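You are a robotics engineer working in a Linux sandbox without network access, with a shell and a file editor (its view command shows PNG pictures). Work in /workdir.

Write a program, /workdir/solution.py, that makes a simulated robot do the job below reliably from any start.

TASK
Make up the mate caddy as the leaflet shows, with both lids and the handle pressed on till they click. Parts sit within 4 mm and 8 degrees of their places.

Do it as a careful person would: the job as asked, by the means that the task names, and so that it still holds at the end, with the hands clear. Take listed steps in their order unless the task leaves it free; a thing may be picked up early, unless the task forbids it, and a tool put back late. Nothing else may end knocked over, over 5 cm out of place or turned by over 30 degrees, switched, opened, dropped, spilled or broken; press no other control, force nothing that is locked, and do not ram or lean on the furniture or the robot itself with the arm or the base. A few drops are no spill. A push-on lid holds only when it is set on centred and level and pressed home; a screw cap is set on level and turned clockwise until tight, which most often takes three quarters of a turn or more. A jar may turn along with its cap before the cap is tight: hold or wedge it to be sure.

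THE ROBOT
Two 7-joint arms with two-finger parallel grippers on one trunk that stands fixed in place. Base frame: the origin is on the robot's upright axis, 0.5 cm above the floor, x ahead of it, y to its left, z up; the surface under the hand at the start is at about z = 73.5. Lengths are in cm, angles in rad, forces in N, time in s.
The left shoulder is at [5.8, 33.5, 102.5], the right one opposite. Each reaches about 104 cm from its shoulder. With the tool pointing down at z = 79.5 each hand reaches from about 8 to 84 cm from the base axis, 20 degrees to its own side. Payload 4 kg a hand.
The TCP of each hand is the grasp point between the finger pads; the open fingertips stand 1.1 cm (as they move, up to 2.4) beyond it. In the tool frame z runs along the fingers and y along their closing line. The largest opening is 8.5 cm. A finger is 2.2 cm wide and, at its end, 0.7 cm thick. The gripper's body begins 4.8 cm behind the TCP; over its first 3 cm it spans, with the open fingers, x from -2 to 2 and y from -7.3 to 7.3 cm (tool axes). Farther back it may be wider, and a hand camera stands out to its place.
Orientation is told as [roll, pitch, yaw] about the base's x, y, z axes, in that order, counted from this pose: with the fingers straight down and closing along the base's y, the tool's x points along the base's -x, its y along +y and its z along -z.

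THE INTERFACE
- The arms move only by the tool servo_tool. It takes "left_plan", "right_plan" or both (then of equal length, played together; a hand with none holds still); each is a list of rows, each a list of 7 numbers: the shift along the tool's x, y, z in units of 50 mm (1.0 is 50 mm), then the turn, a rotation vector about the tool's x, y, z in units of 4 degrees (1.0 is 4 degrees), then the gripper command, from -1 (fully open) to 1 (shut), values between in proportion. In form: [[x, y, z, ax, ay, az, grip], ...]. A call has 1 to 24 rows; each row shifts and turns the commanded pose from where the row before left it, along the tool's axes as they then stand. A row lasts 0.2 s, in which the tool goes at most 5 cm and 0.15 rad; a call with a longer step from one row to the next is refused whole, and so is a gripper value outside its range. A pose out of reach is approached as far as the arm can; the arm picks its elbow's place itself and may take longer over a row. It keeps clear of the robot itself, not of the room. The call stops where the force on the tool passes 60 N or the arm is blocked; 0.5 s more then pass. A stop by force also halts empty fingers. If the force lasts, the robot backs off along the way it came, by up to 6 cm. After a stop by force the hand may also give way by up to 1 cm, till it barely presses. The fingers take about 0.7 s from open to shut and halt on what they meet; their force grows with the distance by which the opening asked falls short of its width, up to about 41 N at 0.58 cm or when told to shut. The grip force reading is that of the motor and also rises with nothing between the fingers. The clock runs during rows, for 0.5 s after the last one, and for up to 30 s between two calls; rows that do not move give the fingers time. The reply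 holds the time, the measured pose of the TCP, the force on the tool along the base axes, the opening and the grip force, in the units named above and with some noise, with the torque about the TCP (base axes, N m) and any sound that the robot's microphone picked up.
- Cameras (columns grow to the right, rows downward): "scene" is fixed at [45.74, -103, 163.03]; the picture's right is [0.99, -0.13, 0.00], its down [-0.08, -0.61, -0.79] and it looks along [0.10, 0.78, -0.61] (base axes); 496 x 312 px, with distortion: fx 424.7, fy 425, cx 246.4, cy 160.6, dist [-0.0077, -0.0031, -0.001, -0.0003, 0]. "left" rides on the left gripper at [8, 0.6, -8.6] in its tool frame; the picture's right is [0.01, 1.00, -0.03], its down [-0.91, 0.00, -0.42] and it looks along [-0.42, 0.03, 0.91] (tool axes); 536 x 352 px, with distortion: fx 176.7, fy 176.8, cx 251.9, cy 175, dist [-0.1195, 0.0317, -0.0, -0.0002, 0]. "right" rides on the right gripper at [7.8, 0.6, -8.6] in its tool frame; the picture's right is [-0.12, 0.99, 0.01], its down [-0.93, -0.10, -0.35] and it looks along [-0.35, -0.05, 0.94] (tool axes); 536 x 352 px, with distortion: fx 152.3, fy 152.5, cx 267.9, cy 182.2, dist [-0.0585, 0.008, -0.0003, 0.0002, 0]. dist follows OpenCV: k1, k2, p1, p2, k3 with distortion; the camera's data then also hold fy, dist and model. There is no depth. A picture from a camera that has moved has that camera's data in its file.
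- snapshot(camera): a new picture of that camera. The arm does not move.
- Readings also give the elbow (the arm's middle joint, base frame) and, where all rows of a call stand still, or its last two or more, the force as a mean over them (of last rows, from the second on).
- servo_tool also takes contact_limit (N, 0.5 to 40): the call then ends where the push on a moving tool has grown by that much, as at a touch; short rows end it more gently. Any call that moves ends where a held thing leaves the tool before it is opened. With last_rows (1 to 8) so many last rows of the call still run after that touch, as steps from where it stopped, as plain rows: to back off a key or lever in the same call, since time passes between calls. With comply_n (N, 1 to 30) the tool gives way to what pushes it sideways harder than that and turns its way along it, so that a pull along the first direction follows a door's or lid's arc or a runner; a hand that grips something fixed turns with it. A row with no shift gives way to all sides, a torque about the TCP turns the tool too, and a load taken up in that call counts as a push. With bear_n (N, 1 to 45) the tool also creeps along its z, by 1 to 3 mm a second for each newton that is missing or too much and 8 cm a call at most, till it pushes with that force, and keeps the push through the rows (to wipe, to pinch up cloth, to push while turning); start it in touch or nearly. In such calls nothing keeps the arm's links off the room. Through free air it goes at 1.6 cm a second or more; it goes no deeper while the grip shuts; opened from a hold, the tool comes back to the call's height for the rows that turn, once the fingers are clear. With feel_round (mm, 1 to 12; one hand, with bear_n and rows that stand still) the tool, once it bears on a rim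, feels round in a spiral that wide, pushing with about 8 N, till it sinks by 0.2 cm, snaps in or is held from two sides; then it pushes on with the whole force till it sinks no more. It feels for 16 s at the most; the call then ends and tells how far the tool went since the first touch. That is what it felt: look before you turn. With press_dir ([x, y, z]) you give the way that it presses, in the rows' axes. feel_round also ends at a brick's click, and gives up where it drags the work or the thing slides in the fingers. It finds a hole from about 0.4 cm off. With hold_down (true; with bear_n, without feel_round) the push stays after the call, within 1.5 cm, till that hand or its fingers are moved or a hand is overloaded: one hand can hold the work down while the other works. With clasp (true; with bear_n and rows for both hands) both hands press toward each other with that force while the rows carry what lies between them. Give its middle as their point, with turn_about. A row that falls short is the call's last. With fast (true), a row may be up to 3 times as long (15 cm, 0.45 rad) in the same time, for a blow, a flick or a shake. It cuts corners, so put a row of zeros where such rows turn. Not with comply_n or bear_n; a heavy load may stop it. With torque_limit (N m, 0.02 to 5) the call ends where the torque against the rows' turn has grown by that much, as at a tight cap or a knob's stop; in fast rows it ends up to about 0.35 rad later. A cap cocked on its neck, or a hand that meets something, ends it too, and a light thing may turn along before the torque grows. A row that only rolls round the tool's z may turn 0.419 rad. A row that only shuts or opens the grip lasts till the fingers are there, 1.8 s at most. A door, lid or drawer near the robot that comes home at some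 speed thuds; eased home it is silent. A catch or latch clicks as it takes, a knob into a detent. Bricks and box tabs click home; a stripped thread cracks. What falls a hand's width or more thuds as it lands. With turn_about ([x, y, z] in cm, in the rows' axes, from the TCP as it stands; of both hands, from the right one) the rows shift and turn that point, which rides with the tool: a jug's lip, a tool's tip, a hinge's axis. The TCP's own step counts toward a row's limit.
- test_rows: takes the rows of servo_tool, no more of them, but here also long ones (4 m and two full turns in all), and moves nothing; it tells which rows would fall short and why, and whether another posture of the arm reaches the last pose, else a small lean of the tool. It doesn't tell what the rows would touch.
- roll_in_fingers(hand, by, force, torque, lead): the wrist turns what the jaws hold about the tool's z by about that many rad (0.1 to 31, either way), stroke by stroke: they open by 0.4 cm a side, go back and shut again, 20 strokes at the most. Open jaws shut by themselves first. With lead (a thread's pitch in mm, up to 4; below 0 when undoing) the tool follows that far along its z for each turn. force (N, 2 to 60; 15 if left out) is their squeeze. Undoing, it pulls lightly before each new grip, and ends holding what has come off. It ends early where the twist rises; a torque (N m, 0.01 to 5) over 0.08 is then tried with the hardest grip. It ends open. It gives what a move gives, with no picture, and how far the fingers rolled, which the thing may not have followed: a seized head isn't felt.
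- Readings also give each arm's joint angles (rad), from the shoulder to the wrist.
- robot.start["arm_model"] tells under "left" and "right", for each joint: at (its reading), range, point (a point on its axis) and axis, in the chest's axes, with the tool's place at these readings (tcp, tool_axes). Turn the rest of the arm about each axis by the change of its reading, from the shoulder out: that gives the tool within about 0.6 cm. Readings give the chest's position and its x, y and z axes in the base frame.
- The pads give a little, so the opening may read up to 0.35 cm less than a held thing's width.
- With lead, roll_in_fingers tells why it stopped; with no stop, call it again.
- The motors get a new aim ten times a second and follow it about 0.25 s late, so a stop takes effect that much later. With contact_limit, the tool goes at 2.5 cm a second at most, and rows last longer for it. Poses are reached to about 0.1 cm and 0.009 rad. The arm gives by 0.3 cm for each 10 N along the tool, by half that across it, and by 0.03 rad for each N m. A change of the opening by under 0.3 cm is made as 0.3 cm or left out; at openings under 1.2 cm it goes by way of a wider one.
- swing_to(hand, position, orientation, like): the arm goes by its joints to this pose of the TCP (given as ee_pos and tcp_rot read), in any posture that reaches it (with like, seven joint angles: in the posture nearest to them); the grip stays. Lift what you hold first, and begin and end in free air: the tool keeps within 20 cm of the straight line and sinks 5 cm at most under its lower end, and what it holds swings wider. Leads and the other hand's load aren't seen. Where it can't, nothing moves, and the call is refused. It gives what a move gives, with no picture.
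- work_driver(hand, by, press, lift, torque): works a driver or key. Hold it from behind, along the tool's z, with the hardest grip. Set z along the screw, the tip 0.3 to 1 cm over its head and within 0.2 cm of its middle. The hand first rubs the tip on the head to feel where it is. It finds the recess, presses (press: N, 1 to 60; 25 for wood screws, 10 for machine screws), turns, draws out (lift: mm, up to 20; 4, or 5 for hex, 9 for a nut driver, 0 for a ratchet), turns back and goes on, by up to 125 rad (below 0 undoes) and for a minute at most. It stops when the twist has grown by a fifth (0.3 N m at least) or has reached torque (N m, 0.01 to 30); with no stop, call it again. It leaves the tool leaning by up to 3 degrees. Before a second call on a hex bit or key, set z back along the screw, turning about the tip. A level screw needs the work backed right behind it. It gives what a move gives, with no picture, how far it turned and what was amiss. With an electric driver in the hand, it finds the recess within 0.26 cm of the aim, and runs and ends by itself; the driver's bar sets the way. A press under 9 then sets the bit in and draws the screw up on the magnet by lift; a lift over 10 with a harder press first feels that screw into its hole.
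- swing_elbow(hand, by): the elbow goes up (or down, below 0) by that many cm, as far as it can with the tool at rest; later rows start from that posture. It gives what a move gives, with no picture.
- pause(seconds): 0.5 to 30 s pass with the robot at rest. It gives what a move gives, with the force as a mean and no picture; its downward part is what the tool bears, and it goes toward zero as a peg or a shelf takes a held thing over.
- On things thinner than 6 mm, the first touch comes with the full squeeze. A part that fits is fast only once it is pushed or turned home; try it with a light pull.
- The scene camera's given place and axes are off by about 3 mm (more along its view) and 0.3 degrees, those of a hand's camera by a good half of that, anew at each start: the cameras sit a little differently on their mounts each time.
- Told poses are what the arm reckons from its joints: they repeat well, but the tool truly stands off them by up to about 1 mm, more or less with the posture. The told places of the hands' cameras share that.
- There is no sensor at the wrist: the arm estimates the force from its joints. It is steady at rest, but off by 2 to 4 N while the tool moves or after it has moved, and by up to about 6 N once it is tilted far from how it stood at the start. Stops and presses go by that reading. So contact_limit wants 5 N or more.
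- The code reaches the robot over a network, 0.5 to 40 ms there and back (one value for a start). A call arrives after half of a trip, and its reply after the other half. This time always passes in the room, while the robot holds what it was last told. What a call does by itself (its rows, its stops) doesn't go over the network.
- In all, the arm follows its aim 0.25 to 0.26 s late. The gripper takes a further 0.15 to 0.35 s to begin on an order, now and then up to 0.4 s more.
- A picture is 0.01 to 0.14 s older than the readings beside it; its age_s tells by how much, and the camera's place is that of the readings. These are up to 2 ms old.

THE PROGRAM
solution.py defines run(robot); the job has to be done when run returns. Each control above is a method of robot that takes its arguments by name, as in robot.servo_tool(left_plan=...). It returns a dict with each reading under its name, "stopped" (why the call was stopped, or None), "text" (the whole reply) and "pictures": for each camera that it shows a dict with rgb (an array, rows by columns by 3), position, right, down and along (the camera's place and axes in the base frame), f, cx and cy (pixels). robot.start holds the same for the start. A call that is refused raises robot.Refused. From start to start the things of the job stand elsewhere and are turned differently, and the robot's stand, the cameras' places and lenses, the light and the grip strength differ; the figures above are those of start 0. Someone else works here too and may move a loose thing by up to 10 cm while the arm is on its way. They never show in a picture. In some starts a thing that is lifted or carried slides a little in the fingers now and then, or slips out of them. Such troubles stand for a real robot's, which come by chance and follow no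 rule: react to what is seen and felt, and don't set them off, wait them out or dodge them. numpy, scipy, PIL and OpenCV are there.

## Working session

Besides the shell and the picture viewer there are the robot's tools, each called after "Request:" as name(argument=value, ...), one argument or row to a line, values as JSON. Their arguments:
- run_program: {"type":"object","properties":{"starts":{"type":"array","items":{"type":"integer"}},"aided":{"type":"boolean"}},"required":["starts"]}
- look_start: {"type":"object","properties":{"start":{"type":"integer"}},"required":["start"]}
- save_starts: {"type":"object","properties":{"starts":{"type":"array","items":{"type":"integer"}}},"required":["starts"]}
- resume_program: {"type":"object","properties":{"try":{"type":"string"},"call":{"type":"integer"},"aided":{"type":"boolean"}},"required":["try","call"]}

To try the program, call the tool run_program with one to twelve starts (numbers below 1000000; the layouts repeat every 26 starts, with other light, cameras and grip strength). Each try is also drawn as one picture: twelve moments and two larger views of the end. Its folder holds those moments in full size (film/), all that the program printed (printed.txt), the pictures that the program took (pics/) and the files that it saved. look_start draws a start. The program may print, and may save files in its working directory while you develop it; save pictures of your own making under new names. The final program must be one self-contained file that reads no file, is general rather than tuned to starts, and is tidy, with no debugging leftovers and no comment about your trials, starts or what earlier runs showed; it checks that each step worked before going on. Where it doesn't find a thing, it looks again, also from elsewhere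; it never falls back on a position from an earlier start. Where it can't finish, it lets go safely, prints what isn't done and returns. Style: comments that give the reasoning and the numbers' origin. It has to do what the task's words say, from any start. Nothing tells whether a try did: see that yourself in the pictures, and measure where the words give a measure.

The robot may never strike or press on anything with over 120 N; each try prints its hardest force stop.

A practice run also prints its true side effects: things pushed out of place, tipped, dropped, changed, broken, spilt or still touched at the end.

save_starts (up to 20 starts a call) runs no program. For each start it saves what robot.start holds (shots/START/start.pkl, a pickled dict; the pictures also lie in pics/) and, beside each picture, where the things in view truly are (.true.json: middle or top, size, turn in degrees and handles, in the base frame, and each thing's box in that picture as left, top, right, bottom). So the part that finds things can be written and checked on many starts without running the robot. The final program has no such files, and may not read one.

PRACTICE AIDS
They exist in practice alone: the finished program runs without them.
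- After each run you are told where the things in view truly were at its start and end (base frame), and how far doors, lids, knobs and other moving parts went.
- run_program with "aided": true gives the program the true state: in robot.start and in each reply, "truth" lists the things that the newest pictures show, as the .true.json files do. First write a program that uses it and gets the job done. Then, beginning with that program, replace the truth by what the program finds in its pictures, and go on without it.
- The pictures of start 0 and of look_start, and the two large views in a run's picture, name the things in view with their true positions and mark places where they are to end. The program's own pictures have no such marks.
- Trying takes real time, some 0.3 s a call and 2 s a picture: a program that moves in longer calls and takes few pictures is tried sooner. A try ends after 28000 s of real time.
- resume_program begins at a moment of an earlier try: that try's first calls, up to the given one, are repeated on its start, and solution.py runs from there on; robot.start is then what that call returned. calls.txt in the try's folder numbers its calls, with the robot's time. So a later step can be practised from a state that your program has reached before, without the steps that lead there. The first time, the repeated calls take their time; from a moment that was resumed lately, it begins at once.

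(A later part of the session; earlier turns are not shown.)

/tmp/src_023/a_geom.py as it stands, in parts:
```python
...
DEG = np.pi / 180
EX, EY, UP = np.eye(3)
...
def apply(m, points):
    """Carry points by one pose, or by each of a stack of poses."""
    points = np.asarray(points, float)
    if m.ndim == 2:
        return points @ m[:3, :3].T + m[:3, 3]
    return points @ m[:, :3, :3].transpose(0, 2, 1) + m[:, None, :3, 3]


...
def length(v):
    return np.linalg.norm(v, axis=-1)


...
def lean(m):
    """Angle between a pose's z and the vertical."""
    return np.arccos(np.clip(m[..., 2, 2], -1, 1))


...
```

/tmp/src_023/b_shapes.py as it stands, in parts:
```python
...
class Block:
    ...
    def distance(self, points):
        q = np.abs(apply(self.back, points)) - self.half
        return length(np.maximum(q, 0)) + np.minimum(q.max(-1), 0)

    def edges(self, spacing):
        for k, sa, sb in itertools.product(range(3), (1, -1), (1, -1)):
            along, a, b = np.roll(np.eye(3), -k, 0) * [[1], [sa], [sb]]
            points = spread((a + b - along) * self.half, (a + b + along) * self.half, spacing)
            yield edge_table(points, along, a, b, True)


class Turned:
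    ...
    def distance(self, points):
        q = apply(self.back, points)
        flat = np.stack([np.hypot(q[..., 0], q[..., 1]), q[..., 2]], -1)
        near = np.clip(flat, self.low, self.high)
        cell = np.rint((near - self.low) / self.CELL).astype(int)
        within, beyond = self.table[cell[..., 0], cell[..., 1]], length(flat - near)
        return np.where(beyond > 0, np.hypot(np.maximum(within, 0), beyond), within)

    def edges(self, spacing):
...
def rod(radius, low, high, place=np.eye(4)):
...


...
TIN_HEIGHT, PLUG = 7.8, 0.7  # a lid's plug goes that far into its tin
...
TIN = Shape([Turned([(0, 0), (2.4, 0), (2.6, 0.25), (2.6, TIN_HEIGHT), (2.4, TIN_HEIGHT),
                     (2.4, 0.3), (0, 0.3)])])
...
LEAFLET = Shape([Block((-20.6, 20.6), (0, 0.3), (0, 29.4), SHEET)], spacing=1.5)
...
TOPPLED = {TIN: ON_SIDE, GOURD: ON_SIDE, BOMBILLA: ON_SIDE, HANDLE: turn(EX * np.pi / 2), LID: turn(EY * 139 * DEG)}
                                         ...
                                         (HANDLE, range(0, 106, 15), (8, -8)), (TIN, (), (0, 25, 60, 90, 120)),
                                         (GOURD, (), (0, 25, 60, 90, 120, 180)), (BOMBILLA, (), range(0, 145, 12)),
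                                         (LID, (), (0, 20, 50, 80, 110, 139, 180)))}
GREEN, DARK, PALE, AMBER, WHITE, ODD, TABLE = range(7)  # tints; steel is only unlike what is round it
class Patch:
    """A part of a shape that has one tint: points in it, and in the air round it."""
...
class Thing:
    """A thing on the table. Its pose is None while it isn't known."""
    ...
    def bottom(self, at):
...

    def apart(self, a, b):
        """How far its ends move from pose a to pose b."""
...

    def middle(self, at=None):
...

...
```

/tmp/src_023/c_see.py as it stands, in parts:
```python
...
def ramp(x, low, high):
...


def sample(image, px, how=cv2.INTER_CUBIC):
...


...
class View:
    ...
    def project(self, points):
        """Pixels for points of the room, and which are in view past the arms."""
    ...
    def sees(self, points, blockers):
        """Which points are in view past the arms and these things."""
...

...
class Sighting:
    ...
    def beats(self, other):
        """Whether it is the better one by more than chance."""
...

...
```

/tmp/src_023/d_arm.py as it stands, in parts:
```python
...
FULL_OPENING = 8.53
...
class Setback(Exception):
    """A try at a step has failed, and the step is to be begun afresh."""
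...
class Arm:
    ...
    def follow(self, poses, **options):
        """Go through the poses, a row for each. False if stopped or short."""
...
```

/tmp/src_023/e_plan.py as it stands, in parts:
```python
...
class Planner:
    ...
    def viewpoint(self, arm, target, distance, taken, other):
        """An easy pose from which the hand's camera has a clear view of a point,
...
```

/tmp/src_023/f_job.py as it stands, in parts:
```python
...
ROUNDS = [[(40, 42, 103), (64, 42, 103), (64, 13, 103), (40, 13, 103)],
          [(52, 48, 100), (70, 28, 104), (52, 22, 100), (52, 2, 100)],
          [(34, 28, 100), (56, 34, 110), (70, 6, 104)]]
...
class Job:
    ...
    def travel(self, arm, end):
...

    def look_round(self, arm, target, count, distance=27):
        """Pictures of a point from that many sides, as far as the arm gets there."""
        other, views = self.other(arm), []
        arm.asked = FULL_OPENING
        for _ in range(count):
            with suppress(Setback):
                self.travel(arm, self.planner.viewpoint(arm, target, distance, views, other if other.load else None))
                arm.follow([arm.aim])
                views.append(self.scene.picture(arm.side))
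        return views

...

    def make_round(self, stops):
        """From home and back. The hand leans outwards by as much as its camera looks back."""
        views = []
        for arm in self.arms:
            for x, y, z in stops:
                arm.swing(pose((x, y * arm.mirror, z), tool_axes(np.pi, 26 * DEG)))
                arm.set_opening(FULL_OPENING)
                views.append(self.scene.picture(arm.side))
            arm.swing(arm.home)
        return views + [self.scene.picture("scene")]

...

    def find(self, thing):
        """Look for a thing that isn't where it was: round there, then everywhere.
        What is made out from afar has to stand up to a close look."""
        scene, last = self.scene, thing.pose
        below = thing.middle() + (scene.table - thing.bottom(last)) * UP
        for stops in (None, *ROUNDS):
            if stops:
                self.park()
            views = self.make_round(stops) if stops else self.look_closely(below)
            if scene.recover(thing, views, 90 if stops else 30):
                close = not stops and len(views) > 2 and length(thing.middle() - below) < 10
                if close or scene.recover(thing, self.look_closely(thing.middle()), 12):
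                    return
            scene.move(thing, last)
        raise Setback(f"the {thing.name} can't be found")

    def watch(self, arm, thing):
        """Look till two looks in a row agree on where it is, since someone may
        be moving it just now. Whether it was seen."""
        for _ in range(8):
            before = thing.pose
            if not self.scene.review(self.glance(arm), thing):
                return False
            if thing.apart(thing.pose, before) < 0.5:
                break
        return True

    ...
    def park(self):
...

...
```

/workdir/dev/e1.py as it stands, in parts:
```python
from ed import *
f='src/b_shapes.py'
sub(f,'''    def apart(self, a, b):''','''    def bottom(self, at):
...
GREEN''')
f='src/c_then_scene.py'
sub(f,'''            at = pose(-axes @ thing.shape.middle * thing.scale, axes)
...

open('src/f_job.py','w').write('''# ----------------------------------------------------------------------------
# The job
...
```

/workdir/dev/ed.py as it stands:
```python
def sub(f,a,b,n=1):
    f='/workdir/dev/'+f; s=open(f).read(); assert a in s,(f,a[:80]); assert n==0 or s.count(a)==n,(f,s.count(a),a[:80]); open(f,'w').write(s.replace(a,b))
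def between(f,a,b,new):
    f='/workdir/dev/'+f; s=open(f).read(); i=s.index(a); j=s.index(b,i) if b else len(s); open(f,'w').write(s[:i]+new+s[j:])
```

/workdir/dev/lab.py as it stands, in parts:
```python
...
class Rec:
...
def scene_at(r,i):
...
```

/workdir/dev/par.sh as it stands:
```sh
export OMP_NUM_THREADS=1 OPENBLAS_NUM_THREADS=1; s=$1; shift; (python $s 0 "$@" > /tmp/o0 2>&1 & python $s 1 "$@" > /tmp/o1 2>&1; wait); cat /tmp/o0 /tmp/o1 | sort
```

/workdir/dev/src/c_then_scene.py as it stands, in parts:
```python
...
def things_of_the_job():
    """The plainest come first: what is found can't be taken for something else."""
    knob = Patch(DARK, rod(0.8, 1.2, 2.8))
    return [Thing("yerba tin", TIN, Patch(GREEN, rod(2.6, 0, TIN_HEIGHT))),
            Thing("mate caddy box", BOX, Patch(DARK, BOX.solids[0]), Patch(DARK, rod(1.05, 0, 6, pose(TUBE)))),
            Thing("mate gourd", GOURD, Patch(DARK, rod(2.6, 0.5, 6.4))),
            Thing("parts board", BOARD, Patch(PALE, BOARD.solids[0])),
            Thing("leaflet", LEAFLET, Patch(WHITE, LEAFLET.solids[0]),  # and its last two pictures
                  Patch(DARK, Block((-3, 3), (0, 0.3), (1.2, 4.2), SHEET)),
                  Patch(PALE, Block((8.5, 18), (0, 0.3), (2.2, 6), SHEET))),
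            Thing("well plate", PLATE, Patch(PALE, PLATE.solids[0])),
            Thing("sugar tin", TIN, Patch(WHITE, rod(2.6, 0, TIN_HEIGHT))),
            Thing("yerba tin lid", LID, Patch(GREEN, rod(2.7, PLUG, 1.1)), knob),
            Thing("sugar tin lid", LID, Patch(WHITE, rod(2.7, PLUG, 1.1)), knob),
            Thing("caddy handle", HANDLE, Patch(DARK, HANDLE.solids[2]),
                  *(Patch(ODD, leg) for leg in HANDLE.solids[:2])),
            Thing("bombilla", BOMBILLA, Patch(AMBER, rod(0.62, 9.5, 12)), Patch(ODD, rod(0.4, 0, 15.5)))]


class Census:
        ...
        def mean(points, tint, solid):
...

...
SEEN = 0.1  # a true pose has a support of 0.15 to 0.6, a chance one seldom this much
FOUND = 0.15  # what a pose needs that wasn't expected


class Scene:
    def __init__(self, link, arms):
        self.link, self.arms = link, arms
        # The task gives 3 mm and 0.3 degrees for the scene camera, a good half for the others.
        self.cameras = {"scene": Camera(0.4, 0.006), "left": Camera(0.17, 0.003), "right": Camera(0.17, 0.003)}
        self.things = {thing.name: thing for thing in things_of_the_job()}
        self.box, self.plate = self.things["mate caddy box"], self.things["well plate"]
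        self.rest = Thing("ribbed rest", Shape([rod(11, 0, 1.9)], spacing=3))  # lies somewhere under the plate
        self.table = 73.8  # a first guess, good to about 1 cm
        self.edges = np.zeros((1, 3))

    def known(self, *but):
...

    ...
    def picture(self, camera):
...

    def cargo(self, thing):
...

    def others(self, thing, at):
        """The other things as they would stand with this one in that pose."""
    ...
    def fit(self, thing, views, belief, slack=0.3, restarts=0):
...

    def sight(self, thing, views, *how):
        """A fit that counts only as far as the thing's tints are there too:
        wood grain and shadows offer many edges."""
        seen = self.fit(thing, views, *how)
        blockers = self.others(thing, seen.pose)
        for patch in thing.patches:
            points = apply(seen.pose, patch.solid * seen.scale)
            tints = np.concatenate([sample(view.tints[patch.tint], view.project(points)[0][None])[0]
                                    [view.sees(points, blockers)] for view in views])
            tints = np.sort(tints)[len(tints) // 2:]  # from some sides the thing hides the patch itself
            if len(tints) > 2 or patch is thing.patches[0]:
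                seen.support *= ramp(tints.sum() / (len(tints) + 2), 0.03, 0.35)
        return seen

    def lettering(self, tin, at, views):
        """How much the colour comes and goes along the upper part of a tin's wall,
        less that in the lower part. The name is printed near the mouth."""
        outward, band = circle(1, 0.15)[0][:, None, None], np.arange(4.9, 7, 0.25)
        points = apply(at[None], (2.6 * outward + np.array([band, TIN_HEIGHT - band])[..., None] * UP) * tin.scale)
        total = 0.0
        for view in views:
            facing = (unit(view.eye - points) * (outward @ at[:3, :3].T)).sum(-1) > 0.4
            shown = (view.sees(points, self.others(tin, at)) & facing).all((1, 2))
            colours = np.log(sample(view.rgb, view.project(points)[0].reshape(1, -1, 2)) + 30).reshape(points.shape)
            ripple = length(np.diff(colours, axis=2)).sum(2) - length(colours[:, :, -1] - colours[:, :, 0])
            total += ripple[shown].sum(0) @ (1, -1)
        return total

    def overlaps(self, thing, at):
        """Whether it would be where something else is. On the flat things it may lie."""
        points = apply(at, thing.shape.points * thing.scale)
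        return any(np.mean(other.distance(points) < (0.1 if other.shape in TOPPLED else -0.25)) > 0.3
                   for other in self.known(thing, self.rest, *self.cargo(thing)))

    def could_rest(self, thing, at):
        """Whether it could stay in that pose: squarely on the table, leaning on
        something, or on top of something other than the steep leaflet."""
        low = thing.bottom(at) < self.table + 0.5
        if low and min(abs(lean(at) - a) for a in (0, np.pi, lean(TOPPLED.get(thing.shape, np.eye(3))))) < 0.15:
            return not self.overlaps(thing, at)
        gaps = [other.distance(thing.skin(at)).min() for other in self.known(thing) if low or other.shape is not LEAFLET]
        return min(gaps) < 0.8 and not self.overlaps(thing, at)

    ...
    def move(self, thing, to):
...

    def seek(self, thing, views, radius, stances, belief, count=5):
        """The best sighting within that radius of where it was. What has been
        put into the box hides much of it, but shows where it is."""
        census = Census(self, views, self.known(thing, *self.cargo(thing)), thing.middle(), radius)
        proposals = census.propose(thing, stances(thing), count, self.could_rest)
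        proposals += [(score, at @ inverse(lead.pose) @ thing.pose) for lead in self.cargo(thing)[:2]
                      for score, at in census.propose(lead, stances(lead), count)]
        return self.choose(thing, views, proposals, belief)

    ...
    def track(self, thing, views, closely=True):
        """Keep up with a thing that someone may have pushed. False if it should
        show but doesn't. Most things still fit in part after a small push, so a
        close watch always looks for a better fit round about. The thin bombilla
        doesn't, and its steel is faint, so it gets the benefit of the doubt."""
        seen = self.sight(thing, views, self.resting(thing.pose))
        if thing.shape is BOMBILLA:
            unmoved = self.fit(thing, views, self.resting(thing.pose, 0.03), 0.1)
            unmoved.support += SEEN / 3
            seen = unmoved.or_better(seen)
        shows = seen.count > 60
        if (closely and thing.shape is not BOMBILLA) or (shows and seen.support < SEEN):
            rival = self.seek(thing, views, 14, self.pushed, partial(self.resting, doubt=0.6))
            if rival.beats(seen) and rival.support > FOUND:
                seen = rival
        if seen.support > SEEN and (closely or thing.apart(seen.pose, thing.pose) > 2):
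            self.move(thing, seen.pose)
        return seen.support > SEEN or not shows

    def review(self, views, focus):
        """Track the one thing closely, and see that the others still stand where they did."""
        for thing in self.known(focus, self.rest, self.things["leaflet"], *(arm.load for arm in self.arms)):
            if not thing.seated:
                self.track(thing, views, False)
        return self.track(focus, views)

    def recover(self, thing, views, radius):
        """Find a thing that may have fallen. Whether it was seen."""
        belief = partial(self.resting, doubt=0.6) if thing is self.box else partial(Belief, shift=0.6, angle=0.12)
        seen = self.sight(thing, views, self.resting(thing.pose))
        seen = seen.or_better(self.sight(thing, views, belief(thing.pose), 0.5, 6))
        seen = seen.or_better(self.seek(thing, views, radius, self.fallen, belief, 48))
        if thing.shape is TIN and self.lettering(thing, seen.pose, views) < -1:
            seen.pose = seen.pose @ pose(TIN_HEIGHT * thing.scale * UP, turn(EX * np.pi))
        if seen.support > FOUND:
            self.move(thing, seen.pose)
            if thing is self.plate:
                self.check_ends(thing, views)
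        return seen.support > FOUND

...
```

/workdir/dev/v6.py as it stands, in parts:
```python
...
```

```bash
cd /workdir/dev && python - <<'E'
from ed import *
f='src/c_then_scene.py'
sub(f,'''            Thing("sugar tin", TIN, Patch(WHITE, rod(2.6, 0, TIN_HEIGHT))),
''','''            Thing("sugar tin", TIN, Patch(WHITE, rod(2.6, TIN_HEIGHT - 0.5, TIN_HEIGHT + 0.1)),  # its mouth;
                  Patch(WHITE, rod(2.6, 0, TIN_HEIGHT))),  # its wall often takes on the table's colour
''')
sub(f,'''        self.box, self.plate = self.things["mate caddy box"], self.things["well plate"]
''','''        self.box, self.plate, self.leaflet = (self.things[name] for name in ("mate caddy box", "well plate", "leaflet"))
''')
sub(f,'self.things["leaflet"], *(arm','self.leaflet, *(arm')
between(f,'    def sight(self','    def lettering','''    def sight(self, thing, views, *how):
        """A fit that counts only as far as the thing's tints are there too, since
        wood grain and shadows offer many edges. The leaflet offers all the tints
        as well, so against it they prove nothing."""
        seen = self.fit(thing, views, *how)
        blockers = self.others(thing, seen.pose)
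        backdrop = [other for other in blockers if other.shape is LEAFLET]
        for patch in thing.patches:
            points, tints = apply(seen.pose, patch.solid * seen.scale), []
            for view in views:
                tint = sample(view.tints[patch.tint], view.project(points)[0][None])[0]
                tints.extend((tint * view.sees(3 * points - 2 * view.eye, backdrop))[view.sees(points, blockers)])
            tints = np.sort(tints)[len(tints) // 2:]  # from some sides the thing hides the patch itself
            if len(tints) > 2:
                seen.support *= ramp(tints.sum() / (len(tints) + 2), 0.03, 0.35)
            elif patch is thing.patches[0]:
                return Sighting(0.0, seen.pose, seen.scale, 0)
        return seen

''')
between(f,'    def overlaps(self','    def could_rest','''    def overlaps(self, thing, at):
        """Whether it would be where something else is, or under the leaflet. On the flat things it may lie."""
        points, above = apply(at, thing.shape.points * thing.scale), thing.middle(at) + np.arange(30)[:, None] * UP
        return any(np.mean(other.distance(points) < (0.1 if other.shape in TOPPLED else -0.25)) > 0.3
                   or (other is self.leaflet and other.distance(above).min() < 1)
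                   for other in self.known(thing, self.rest, *self.cargo(thing)))

''')
sub(f,"if rival.beats(seen) and rival.support > FOUND:","if rival.beats(seen) and rival.support > (FOUND if closely else PLAIN):")
sub(f,'''FOUND = 0.15  # what a pose needs that wasn't expected
''','''FOUND = 0.15  # what a pose needs that wasn't expected,
PLAIN = 0.25  # and if it was only seen in passing
''')
E
cat > t18.py <<'E'
from lab import *
import re
D=sorted([d for p in sys.argv[2:] if p[0]=='0' for d in glob.glob(f'/workdir/runs/{p}*')]); C=[]; only=[p for p in sys.argv[2:] if p[0]!='0']
for d in D:
    P=open(d+'/printed.txt').read()
    C+=[(d,m.group(2),int(m.group(1))) for m in re.finditer(r'slipped out of the fingers.*?RECOVER \[(\d+)\] ([a-z ]+):',P,re.S) if not only or m.group(2) in only]
for d,n,i in C[int(sys.argv[1])::2]:
    r=Rec(d); S=scene_at(r,i); k=i-1
    while r.L[k]['name']!='scene': k-=1
    V=[r.view(j) for j in range(k+1,i+1)]; t=S.things[n]; T=r.L[i]['T'][n]; sup=[]
    f=S.sight
    def g(t,*a): s=f(t,*a); sup.append(s); return s
    S.sight=g; t0=time.time(); ok=S.recover(t,V,30); e=length(t.middle()-T['centre'])
    good=lambda s:length(t.middle(s.pose)-T['centre'])<.45 and abs(lean(s.pose)/DEG-T['tilt'])<6
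    m=lambda X:max([s.support for s in X],default=0)
    print(d[14:],i,n,ok,f'true {m(filter(good,sup)):.2f} x{sum(map(good,sup))} near {m(s for s in sup if not good(s) and length(t.middle(s.pose)-T["centre"])<4):.2f} far {m(s for s in sup if length(t.middle(s.pose)-T["centre"])>4):.2f} err {e:.2f} lean {lean(t.pose)/DEG:.0f}/{T["tilt"]} cpu {time.time()-t0:.0f}','' if ok and e<.35 and abs(lean(t.pose)/DEG-T['tilt'])<5 else 'BAD',flush=True)
E
time sh par.sh t18.py 019 020 021 022 023
```

```text
019_start8 29 well plate True true 0.37 x4 near 0.22 far 0.28 err 0.13 lean 0/0 cpu 5 
020_start12 141 yerba tin lid True true 0.41 x2 near 0.16 far 0.12 err 0.10 lean 1/0 cpu 1 
020_start12 43 yerba tin True true 0.47 x6 near 0.22 far 0.18 err 0.30 lean 87/90 cpu 2 
021_start14 29 well plate True true 0.52 x4 near 0.33 far 0.30 err 0.07 lean 20/20 cpu 6 
021_start14 55 yerba tin True true 0.53 x6 near 0.11 far 0.10 err 0.06 lean 91/90 cpu 2 
021_start14 81 sugar tin True true 0.35 x5 near 0.19 far 0.24 err 0.21 lean 88/90 cpu 3 
021_start15 159 caddy handle True true 0.45 x9 near 0.30 far 0.21 err 0.10 lean 110/110 cpu 7 
021_start15 43 yerba tin True true 0.55 x2 near 0.11 far 0.15 err 0.19 lean 1/0 cpu 2 
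021_start15 97 sugar tin lid True true 0.46 x3 near 0.12 far 0.10 err 0.08 lean 1/0 cpu 2 
021_start18 121 sugar tin lid True true 0.55 x2 near 0.11 far 0.11 err 0.13 lean 0/0 cpu 4 
021_start18 147 mate gourd True true 0.52 x1 near 0.25 far 0.12 err 0.11 lean 94/95 cpu 2 
021_start18 41 well plate True true 0.52 x7 near 0.14 far 0.31 err 0.09 lean 45/45 cpu 5 
021_start18 67 yerba tin True true 0.38 x4 near 0.39 far 0.15 err 0.03 lean 53/53 cpu 3 
021_start19 43 yerba tin True true 0.52 x7 near 0.08 far 0.08 err 0.10 lean 90/90 cpu 2 
021_start19 73 sugar tin True true 0.30 x4 near 0.12 far 0.15 err 0.09 lean 88/90 cpu 3 
021_start20 115 sugar tin lid True true 0.20 x2 near 0.22 far 0.16 err 0.12 lean 140/140 cpu 4 
021_start20 49 yerba tin True true 0.51 x6 near 0.12 far 0.06 err 0.09 lean 88/90 cpu 2 
021_start21 138 bombilla True true 0.25 x5 near 0.17 far 0.19 err 0.07 lean 68/70 cpu 6 
021_start21 28 well plate True true 0.50 x3 near 0.30 far 0.28 err 0.08 lean 6/7 cpu 6 
021_start21 96 sugar tin lid True true 0.58 x2 near 0.19 far 0.09 err 0.14 lean 0/0 cpu 2 
021_start22 119 sugar tin lid True true 0.50 x2 near 0.13 far 0.17 err 0.10 lean 1/0 cpu 3 
021_start22 181 bombilla True true 0.00 x0 near 0.00 far 0.26 err 24.76 lean 96/90 cpu 5 BAD
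021_start22 57 sugar tin True true 0.31 x3 near 0.10 far 0.24 err 0.09 lean 88/90 cpu 3 
021_start23 39 well plate True true 0.36 x7 near 0.22 far 0.19 err 0.08 lean 12/12 cpu 5 
021_start23 49 well plate True true 0.36 x5 near 0.24 far 0.28 err 0.06 lean 12/12 cpu 6 
021_start23 89 sugar tin True true 0.25 x3 near 0.20 far 0.20 err 0.15 lean 87/90 cpu 3 
021_start24 29 well plate True true 0.43 x7 near 0.13 far 0.24 err 0.12 lean 1/0 cpu 5 
021_start24 69 sugar tin True true 0.31 x6 near 0.12 far 0.14 err 0.23 lean 88/90 cpu 3 
021_start25 29 well plate True true 0.40 x7 near 0.21 far 0.25 err 0.09 lean 46/46 cpu 5 
021_start26 103 sugar tin lid True true 0.48 x3 near 0.28 far 0.17 err 0.14 lean 49/49 cpu 4 
021_start26 49 yerba tin True true 0.44 x2 near 0.15 far 0.15 err 0.20 lean 2/0 cpu 2 
022_start22 165 bombilla True true 0.38 x6 near 0.19 far 0.39 err 0.14 lean 1/0 cpu 6 
023_start23 27 well plate True true 0.55 x7 near 0.35 far 0.31 err 0.13 lean 6/6 cpu 5 
023_start23 77 sugar tin True true 0.35 x2 near 0.12 far 0.07 err 0.09 lean 2/0 cpu 4 
023_start41 36 well plate True true 0.44 x8 near 0.12 far 0.22 err 0.11 lean 6/6 cpu 5 
real	1m18.512s
user	2m27.754s
sys	0m1.097s
```

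```bash
cd /workdir/dev && grep -c "PLAIN" src/c_then_scene.py && python v6.py 320 AMBER "021_start22:bombilla:*range(178,182)"
```

```text
2
```

View /tmp/a.png

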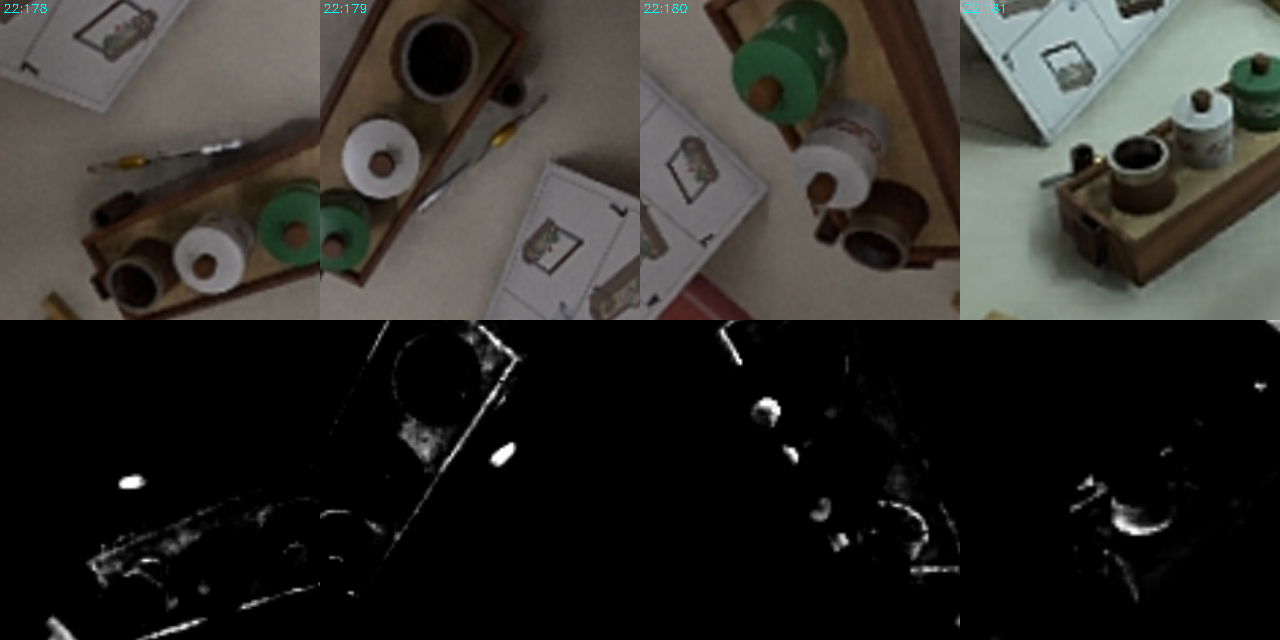

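```bash
cd /workdir/dev && python - <<'E'
from ed import *
sub('src/b_shapes.py','range(0, 145, 12)','np.linspace(0, 135, 13)')
f='src/f_job.py'
between(f,'    def look_round(self','    def make_round','''    def look_round(self, arm, target, count, distance=27, earlier=()):
        """Pictures of a point from that many new sides, as far as the arm gets there."""
        other, views = self.other(arm), []
        arm.asked = FULL_OPENING
        for _ in range(count):
            with suppress(Setback):
                tool = self.planner.viewpoint(arm, target, distance, [*earlier, *views], other if other.load else None)
                self.travel(arm, tool)
                arm.follow([arm.aim])
                views.append(self.scene.picture(arm.side))
        return views

    def look_closely(self, spot, earlier=()):
        views = []
        for arm in sorted(self.arms, key=lambda arm: length(arm.shoulder - spot)):
            views += self.look_round(arm, spot, 3 - len(views), 30, earlier)
        return views + [self.scene.picture("scene")]

''')
between(f,'    def find(self','    def watch','''    def find(self, thing):
        """Look for a thing that may not be where it was: round there, then
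        everywhere. A new pose has to stand up to a close look from other sides."""
        scene, last = self.scene, thing.pose
        below = thing.middle() + (scene.table - thing.bottom(last)) * UP
        for stops in (None, *ROUNDS):
            if stops:
                self.park()
            views = self.make_round(stops) if stops else self.look_closely(below)
            for _ in range(4):
                guess = thing.pose
                if not scene.recover(thing, views, below, 90 if stops else 30):
                    break
                if thing.apart(thing.pose, guess) < 0.8:
                    return
                views += self.look_closely(thing.middle(), views)
            scene.move(thing, last)
        raise Setback(f"the {thing.name} can't be found")

''')
f='src/c_then_scene.py'
sub(f,'''    def seek(self, thing, views, radius, stances, belief, count=5):
        """The best sighting within that radius of where it was.''','''    def seek(self, thing, views, spot, radius, stances, belief, count=5):
        """The best sighting within that radius of a spot.''')
sub(f,'thing.middle(), radius)\n','spot, radius)\n')
sub(f,'self.seek(thing, views, 14,','self.seek(thing, views, thing.middle(), 14,')
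sub(f,'def recover(self, thing, views, radius)','def recover(self, thing, views, spot, radius)')
sub(f,'self.seek(thing, views, radius,','self.seek(thing, views, spot, radius,')
sub('t18.py','S.recover(t,V,30)','S.recover(t,V,t.middle(),30)')
E
time sh par.sh t18.py 021 022 bombilla; sh build_dev.sh
```

```text
021_start21 138 bombilla True true 0.25 x4 near 0.17 far 0.22 err 0.15 lean 70/70 cpu 6 
021_start22 181 bombilla True true 0.00 x0 near 0.00 far 0.24 err 33.82 lean 126/90 cpu 6 BAD
022_start22 165 bombilla True true 0.38 x5 near 0.29 far 0.40 err 0.11 lean 1/0 cpu 6 
real	0m13.549s
user	0m19.693s
sys	0m0.518s
```

Request:
run_program(
  starts=[23,40,41,46,48,49,50,51,53,54,55,56],
  aided=true,
)

```text
start 23: the program ran to its end; ended at 2703 s after 1875 calls; force stops 0; side effects: none; picture: runs/024_start23/film.png
truly, at the start (base frame, cm): mate caddy box middle [68.7, -8.1, 77.1], turned -105.0 degrees; well plate middle [86.9, 17.4, 75.6], turned -111.0 degrees; yerba tin middle [74.5, 16.3, 78.0], turned 105.0 degrees; sugar tin middle [58.0, 7.0, 78.0], turned 66.0 degrees; mate gourd middle [72.1, 33.2, 78.0], turned 163.0 degrees; bombilla middle [63.3, -39.8, 83.1], turned -92.0 degrees; yerba tin lid middle [58.4, -6.2, 75.5], turned -160.0 degrees; sugar tin lid middle [48.5, -28.2, 75.5], turned -149.0 degrees; caddy handle middle [71.3, -41.6, 83.8], turned 89.0 degrees; parts board middle [68.8, -41.5, 76.7], turned -91.0 degrees
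truly, at the end (base frame, cm): mate caddy box middle [68.8, -8.6, 77.1], turned -104.0 degrees; well plate middle [69.8, -8.9, 78.0], turned -104.0 degrees; yerba tin middle [71.7, -1.6, 78.8], turned 86.0 degrees; sugar tin middle [69.9, -8.5, 78.8], turned -5.0 degrees; mate gourd middle [48.1, 0.1, 78.0], turned -135.0 degrees; bombilla middle [63.3, -39.8, 83.1], turned -92.0 degrees; yerba tin lid middle [71.7, -1.6, 83.4], turned -151.0 degrees; sugar tin lid middle [69.9, -8.5, 83.4], turned 116.0 degrees; caddy handle middle [71.3, -41.6, 83.8], turned 89.0 degrees

start 40: the program ran to its end; ended at 567 s after 408 calls; force stops 0; side effects: none; picture: runs/024_start40/film.png
truly, at the start (base frame, cm): mate caddy box middle [48.5, -8.6, 76.6], turned 32.0 degrees; well plate middle [70.3, 8.9, 76.0], turned 99.0 degrees; yerba tin middle [42.2, 22.9, 77.4], turned -152.0 degrees; sugar tin middle [56.6, 19.4, 77.4], turned -53.0 degrees; mate gourd middle [51.5, 13.1, 77.4], turned -72.0 degrees; bombilla middle [62.1, -48.4, 82.1], turned 57.0 degrees; yerba tin lid middle [45.8, -40.9, 75.1], turned -89.0 degrees; sugar tin lid middle [79.1, -44.3, 75.1], turned 37.0 degrees; caddy handle middle [69.5, -46.0, 82.8], turned 91.0 degrees; ribbed rest middle [70.2, 9.4, 74.8], turned -102.0 degrees; parts board middle [67.1, -45.3, 76.2], turned -79.0 degrees
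truly, at the end (base frame, cm): mate caddy box middle [48.2, -8.7, 76.6], turned 32.0 degrees; well plate middle [47.7, -7.8, 77.4], turned 32.0 degrees; yerba tin middle [41.8, -11.5, 78.2], turned 172.0 degrees; sugar tin middle [47.5, -7.9, 78.2], turned -83.0 degrees; mate gourd middle [53.2, -4.4, 78.2], turned -92.0 degrees; bombilla middle [57.3, -8.6, 81.7], turned 104.0 degrees; yerba tin lid middle [41.8, -11.5, 82.4], turned -41.0 degrees; sugar tin lid middle [47.5, -7.9, 82.4], turned 85.0 degrees; caddy handle middle [47.7, -7.9, 83.0], turned -148.0 degrees

start 41: the program ran to its end; ended at 694 s after 461 calls; force stops 0; side effects: none; picture: runs/024_start41/film.png
truly, at the start (base frame, cm): mate caddy box middle [61.1, -11.7, 78.1], turned -94.0 degrees; well plate middle [73.8, 20.9, 76.5], turned -101.0 degrees; yerba tin middle [51.0, 14.7, 79.0], turned -1.0 degrees; sugar tin middle [75.3, 0.7, 79.0], turned 161.0 degrees; mate gourd middle [61.2, 31.0, 79.0], turned 33.0 degrees; bombilla middle [58.7, -43.5, 84.4], turned -38.0 degrees; yerba tin lid middle [47.4, -13.7, 76.4], turned 122.0 degrees; sugar tin lid middle [40.1, -31.9, 76.4], turned -142.0 degrees; caddy handle middle [65.4, -47.5, 85.2], turned 75.0 degrees
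truly, at the end (base frame, cm): mate caddy box middle [60.7, -11.7, 78.1], turned -94.0 degrees; well plate middle [61.9, -11.8, 79.0], turned -94.0 degrees; yerba tin middle [62.5, -3.8, 79.9], turned -21.0 degrees; sugar tin middle [62.0, -11.4, 79.9], turned 140.0 degrees; mate gourd middle [61.3, -19.1, 79.9], turned -1.0 degrees; bombilla middle [54.5, -20.2, 83.9], turned -9.0 degrees; yerba tin lid middle [62.5, -3.8, 84.8], turned 118.0 degrees; sugar tin lid middle [62.0, -11.4, 84.8], turned -116.0 degrees; caddy handle middle [61.8, -11.7, 85.4], turned 86.0 degrees

start 46: the program ran to its end; ended at 572 s after 413 calls; force stops 0; side effects: none; picture: runs/024_start46/film.png
truly, at the start (base frame, cm): mate caddy box middle [57.3, -9.2, 76.3], turned -93.0 degrees; well plate middle [65.5, 23.0, 75.4], turned 49.0 degrees; yerba tin middle [72.8, -0.8, 77.1], turned 19.0 degrees; sugar tin middle [69.5, -16.0, 77.1], turned -144.0 degrees; mate gourd middle [34.7, 14.0, 77.1], turned -7.0 degrees; bombilla middle [60.0, -41.2, 81.9], turned -89.0 degrees; yerba tin lid middle [40.8, -4.9, 74.7], turned 104.0 degrees; sugar tin lid middle [45.1, -29.6, 74.7], turned -148.0 degrees; caddy handle middle [67.6, -40.1, 82.6], turned 87.0 degrees; parts board middle [65.2, -39.9, 75.9], turned -93.0 degrees; ribbed rest middle [65.2, 23.0, 74.3], turned -104.0 degrees
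truly, at the end (base frame, cm): mate caddy box middle [57.3, -9.1, 76.3], turned -93.0 degrees; well plate middle [58.3, -9.2, 77.1], turned -93.0 degrees; yerba tin middle [58.6, -2.2, 77.9], turned 20.0 degrees; sugar tin middle [58.3, -8.9, 77.9], turned -136.0 degrees; mate gourd middle [58.0, -15.8, 77.9], turned -40.0 degrees; bombilla middle [52.0, -16.8, 81.5], turned -62.0 degrees; yerba tin lid middle [58.6, -2.2, 82.2], turned 115.0 degrees; sugar tin lid middle [58.3, -8.9, 82.2], turned -137.0 degrees; caddy handle middle [58.3, -9.2, 82.8], turned 87.0 degrees

start 48: the program ran to its end; ended at 737 s after 550 calls; force stops 0; side effects: none; picture: runs/024_start48/film.png
truly, at the start (base frame, cm): mate caddy box middle [70.8, -12.3, 77.0], turned 62.0 degrees; well plate middle [79.7, 15.1, 76.2], turned 80.0 degrees; yerba tin middle [58.6, -2.5, 77.8], turned 113.0 degrees; sugar tin middle [58.2, 27.8, 77.8], turned 139.0 degrees; mate gourd middle [56.4, 11.1, 77.8], turned -20.0 degrees; bombilla middle [59.1, -43.1, 82.6], turned 64.0 degrees; yerba tin lid middle [34.5, -42.8, 75.5], turned -28.0 degrees; sugar tin lid middle [52.0, -6.9, 75.5], turned -99.0 degrees; caddy handle middle [64.4, -48.4, 83.3], turned -142.0 degrees; parts board middle [62.3, -48.1, 76.6], turned -127.0 degrees; ribbed rest middle [79.6, 15.3, 75.0], turned -102.0 degrees
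truly, at the end (base frame, cm): mate caddy box middle [70.7, -12.2, 77.0], turned 61.0 degrees; well plate middle [69.9, -11.7, 77.8], turned 61.0 degrees; yerba tin middle [66.6, -17.8, 78.6], turned 95.0 degrees; mate gourd middle [73.1, -5.8, 78.6], turned -36.0 degrees; bombilla middle [78.9, -7.5, 82.2], turned 107.0 degrees; yerba tin lid middle [66.6, -17.8, 82.9], turned -11.0 degrees; sugar tin lid middle [69.7, -11.9, 82.9], turned -111.0 degrees; caddy handle middle [69.8, -11.7, 83.5], turned -119.0 degrees

start 49: the program ran to its end; ended at 624 s after 441 calls; force stops 0; side effects: none; picture: runs/024_start49/film.png
truly, at the start (base frame, cm): mate caddy box middle [68.7, -8.1, 77.1], turned -105.0 degrees; well plate middle [86.9, 17.4, 75.6], turned -111.0 degrees; yerba tin middle [74.5, 16.3, 78.0], turned 105.0 degrees; sugar tin middle [58.0, 7.0, 78.0], turned 66.0 degrees; mate gourd middle [72.1, 33.2, 78.0], turned 163.0 degrees; bombilla middle [63.3, -39.8, 83.1], turned -92.0 degrees; yerba tin lid middle [58.4, -6.2, 75.5], turned -160.0 degrees; sugar tin lid middle [48.5, -28.2, 75.5], turned -149.0 degrees; caddy handle middle [71.3, -41.6, 83.8], turned 89.0 degrees
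truly, at the end (base frame, cm): mate caddy box middle [68.5, -8.0, 77.1], turned -105.0 degrees; well plate middle [69.6, -8.3, 78.0], turned -105.0 degrees; yerba tin middle [71.7, -1.0, 78.8], turned 90.0 degrees; sugar tin middle [69.8, -7.8, 78.8], turned 49.0 degrees; mate gourd middle [67.8, -15.0, 78.8], turned 118.0 degrees; bombilla middle [61.4, -14.9, 82.7], turned -62.0 degrees; yerba tin lid middle [71.7, -1.0, 83.4], turned -162.0 degrees; sugar tin lid middle [69.8, -7.8, 83.4], turned -135.0 degrees; caddy handle middle [69.6, -8.3, 84.0], turned 75.0 degrees

start 50: the program ran to its end; ended at 685 s after 460 calls; force stops 0; side effects: none; picture: runs/024_start50/film.png
truly, at the start (base frame, cm): mate caddy box middle [43.7, -16.8, 75.8], turned -6.0 degrees; well plate middle [81.2, 6.6, 75.1], turned -75.0 degrees; yerba tin middle [60.5, 10.7, 76.7], turned 136.0 degrees; sugar tin middle [54.9, 0.4, 76.7], turned -147.0 degrees; mate gourd middle [64.8, -14.3, 76.7], turned 104.0 degrees; bombilla middle [51.9, -48.9, 81.3], turned 53.0 degrees; yerba tin lid middle [76.5, -18.3, 74.4], turned 90.0 degrees; sugar tin lid middle [40.7, -32.3, 74.4], turned -16.0 degrees; caddy handle middle [58.1, -54.1, 82.0], turned 68.0 degrees; parts board middle [56.0, -53.2, 75.5], turned -112.0 degrees
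truly, at the end (base frame, cm): mate caddy box middle [43.7, -16.9, 75.8], turned -6.0 degrees; well plate middle [43.8, -15.9, 76.7], turned -5.0 degrees; yerba tin middle [37.0, -15.2, 77.4], turned 95.0 degrees; sugar tin middle [43.5, -15.8, 77.4], turned -172.0 degrees; mate gourd middle [50.2, -16.5, 77.4], turned 114.0 degrees; bombilla middle [51.1, -22.0, 81.0], turned 89.0 degrees; yerba tin lid middle [37.0, -15.2, 81.7], turned 114.0 degrees; sugar tin lid middle [43.5, -15.8, 81.7], turned -9.0 degrees; caddy handle middle [43.8, -15.9, 82.2], turned 174.0 degrees; parts board middle [55.9, -53.2, 75.5], turned -112.0 degrees

start 51: the program ran to its end; ended at 2303 s after 1071 calls; force stops 0; side effects: pressed on garage shelving with the arm or base; picture: runs/024_start51/film.png
truly, at the start (base frame, cm): mate caddy box middle [64.0, -22.6, 76.5], turned -119.0 degrees; well plate middle [87.5, -2.6, 75.0], turned -72.0 degrees; yerba tin middle [60.1, 3.5, 77.4], turned -122.0 degrees; sugar tin middle [68.0, 7.0, 77.4], turned 11.0 degrees; mate gourd middle [47.0, -23.2, 77.4], turned 7.0 degrees; bombilla middle [61.6, -52.7, 82.2], turned -12.0 degrees; yerba tin lid middle [73.6, -33.7, 75.0], turned 90.0 degrees; sugar tin lid middle [30.6, -38.2, 75.0], turned -44.0 degrees; caddy handle middle [68.3, -56.2, 83.0], turned 80.0 degrees; parts board middle [65.9, -55.8, 76.1], turned -100.0 degrees; leaflet middle [89.9, -41.8, 87.2], turned -105.0 degrees
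truly, at the end (base frame, cm): mate caddy box middle [63.9, -22.4, 76.5], turned -118.0 degrees; well plate middle [64.8, -22.9, 77.4], turned -119.0 degrees; yerba tin middle [68.3, -16.7, 78.1], turned -135.0 degrees; sugar tin middle [65.0, -22.5, 78.1], turned -16.0 degrees; mate gourd middle [61.6, -28.8, 78.1], turned 14.0 degrees; bombilla middle [55.6, -27.2, 81.9], turned 23.0 degrees; yerba tin lid middle [68.3, -16.7, 82.6], turned 109.0 degrees; sugar tin lid middle [65.0, -22.5, 82.6], turned -29.0 degrees; caddy handle middle [64.8, -22.9, 83.2], turned 62.0 degrees

start 53: the program ran to its end; ended at 620 s after 449 calls; force stops 0; side effects: none; picture: runs/024_start53/film.png
truly, at the start (base frame, cm): mate caddy box middle [65.6, -0.5, 77.5], turned -126.0 degrees; well plate middle [76.1, 32.2, 76.4], turned -107.0 degrees; yerba tin middle [42.1, 5.1, 78.5], turned 29.0 degrees; sugar tin middle [56.0, 20.2, 78.5], turned -33.0 degrees; mate gourd middle [45.6, 22.1, 78.5], turned 103.0 degrees; bombilla middle [63.1, -36.4, 83.7], turned -144.0 degrees; yerba tin lid middle [39.8, -12.8, 75.8], turned -8.0 degrees; sugar tin lid middle [49.1, -39.1, 75.8], turned 135.0 degrees; caddy handle middle [71.1, -39.2, 84.5], turned 90.0 degrees
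truly, at the end (base frame, cm): mate caddy box middle [65.7, -0.5, 77.5], turned -126.0 degrees; well plate middle [66.7, -1.1, 78.5], turned -126.0 degrees; yerba tin middle [71.4, 5.2, 79.3], turned 23.0 degrees; sugar tin middle [66.9, -0.8, 79.3], turned -52.0 degrees; mate gourd middle [62.4, -7.0, 79.3], turned 68.0 degrees; bombilla middle [56.1, -4.4, 83.3], turned -108.0 degrees; yerba tin lid middle [71.4, 5.2, 84.1], turned 13.0 degrees; sugar tin lid middle [66.9, -0.8, 84.1], turned 160.0 degrees; caddy handle middle [66.6, -1.1, 84.7], turned 53.0 degrees

start 54: the program ran to its end; ended at 571 s after 405 calls; force stops 0; side effects: none; picture: runs/024_start54/film.png
truly, at the start (base frame, cm): mate caddy box middle [65.7, -6.4, 76.6], turned -17.0 degrees; well plate middle [73.2, 23.0, 75.0], turned -52.0 degrees; yerba tin middle [41.7, 29.8, 77.5], turned 72.0 degrees; sugar tin middle [67.7, 4.3, 77.5], turned -156.0 degrees; mate gourd middle [38.8, 12.5, 77.5], turned -110.0 degrees; bombilla middle [72.6, -38.1, 82.7], turned 78.0 degrees; yerba tin lid middle [52.7, -33.3, 75.0], turned -78.0 degrees; sugar tin lid middle [63.5, -43.1, 75.0], turned 171.0 degrees; caddy handle middle [78.4, -35.8, 83.5], turned 121.0 degrees
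truly, at the end (base frame, cm): mate caddy box middle [65.9, -6.3, 76.6], turned -17.0 degrees; well plate middle [66.3, -5.2, 77.5], turned -17.0 degrees; yerba tin middle [58.9, -3.0, 78.4], turned 38.0 degrees; sugar tin middle [65.8, -5.1, 78.4], turned -172.0 degrees; mate gourd middle [73.2, -7.2, 78.4], turned -144.0 degrees; bombilla middle [72.7, -13.8, 82.3], turned 107.0 degrees; yerba tin lid middle [58.9, -3.0, 83.1], turned -50.0 degrees; sugar tin lid middle [65.8, -5.1, 83.1], turned -160.0 degrees; caddy handle middle [66.2, -5.2, 83.7], turned 163.0 degrees

start 55: the program ran to its end; ended at 733 s after 507 calls; force stops 0; side effects: none; picture: runs/024_start55/film.png
truly, at the start (base frame, cm): mate caddy box middle [47.0, -27.2, 76.4], turned 40.0 degrees; well plate middle [66.1, -2.2, 75.6], turned -135.0 degrees; yerba tin middle [76.9, 11.6, 77.3], turned 130.0 degrees; sugar tin middle [45.6, 2.4, 77.3], turned -120.0 degrees; mate gourd middle [42.7, 11.7, 77.3], turned -69.0 degrees; bombilla middle [49.7, -57.1, 82.1], turned -66.0 degrees; yerba tin lid middle [70.8, -58.3, 74.9], turned -93.0 degrees; sugar tin lid middle [39.3, -45.7, 74.9], turned -1.0 degrees; caddy handle middle [56.0, -56.7, 82.8], turned 53.0 degrees; parts board middle [55.2, -55.9, 76.1], turned -108.0 degrees
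truly, at the end (base frame, cm): mate caddy box middle [47.0, -27.2, 76.4], turned 41.0 degrees; well plate middle [46.4, -26.4, 77.3], turned 41.0 degrees; yerba tin middle [41.1, -31.0, 78.1], turned 76.0 degrees; sugar tin middle [46.1, -26.5, 78.1], turned -150.0 degrees; mate gourd middle [51.5, -22.1, 78.1], turned -107.0 degrees; bombilla middle [56.4, -25.6, 81.7], turned -27.0 degrees; yerba tin lid middle [41.1, -31.0, 82.4], turned -66.0 degrees; sugar tin lid middle [46.1, -26.5, 82.4], turned 38.0 degrees; caddy handle middle [46.4, -26.4, 83.0], turned 41.0 degrees; parts board middle [55.2, -55.9, 76.1], turned -108.0 degrees

start 56: the program ran to its end; ended at 2802 s after 1499 calls; force stops 0; side effects: none; picture: runs/024_start56/film.png
truly, at the start (base frame, cm): mate caddy box middle [61.8, 8.5, 77.3], turned -82.0 degrees; well plate middle [75.9, 30.0, 75.9], turned -87.0 degrees; yerba tin middle [39.6, 34.5, 78.2], turned 119.0 degrees; sugar tin middle [61.6, 31.6, 78.2], turned 93.0 degrees; mate gourd middle [48.0, 24.4, 78.2], turned -137.0 degrees; bombilla middle [80.1, -21.5, 83.1], turned -68.0 degrees; yerba tin lid middle [49.7, -13.7, 75.7], turned 41.0 degrees; sugar tin lid middle [50.0, -3.5, 75.7], turned -142.0 degrees; caddy handle middle [87.1, -21.7, 83.8], turned 94.0 degrees
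truly, at the end (base frame, cm): mate caddy box middle [61.8, 9.0, 77.3], turned -82.0 degrees; well plate middle [62.9, 9.3, 78.2], turned -82.0 degrees; yerba tin middle [61.8, 16.4, 78.9], turned 98.0 degrees; sugar tin middle [62.9, 9.8, 78.9], turned 109.0 degrees; mate gourd middle [63.9, 2.5, 78.9], turned -143.0 degrees; bombilla middle [63.8, 6.3, 79.7], turned 132.0 degrees; yerba tin lid middle [61.8, 16.4, 83.4], turned 61.0 degrees; sugar tin lid middle [62.9, 9.8, 83.4], turned 59.0 degrees; caddy handle middle [87.1, -21.7, 83.8], turned 94.0 degrees
```

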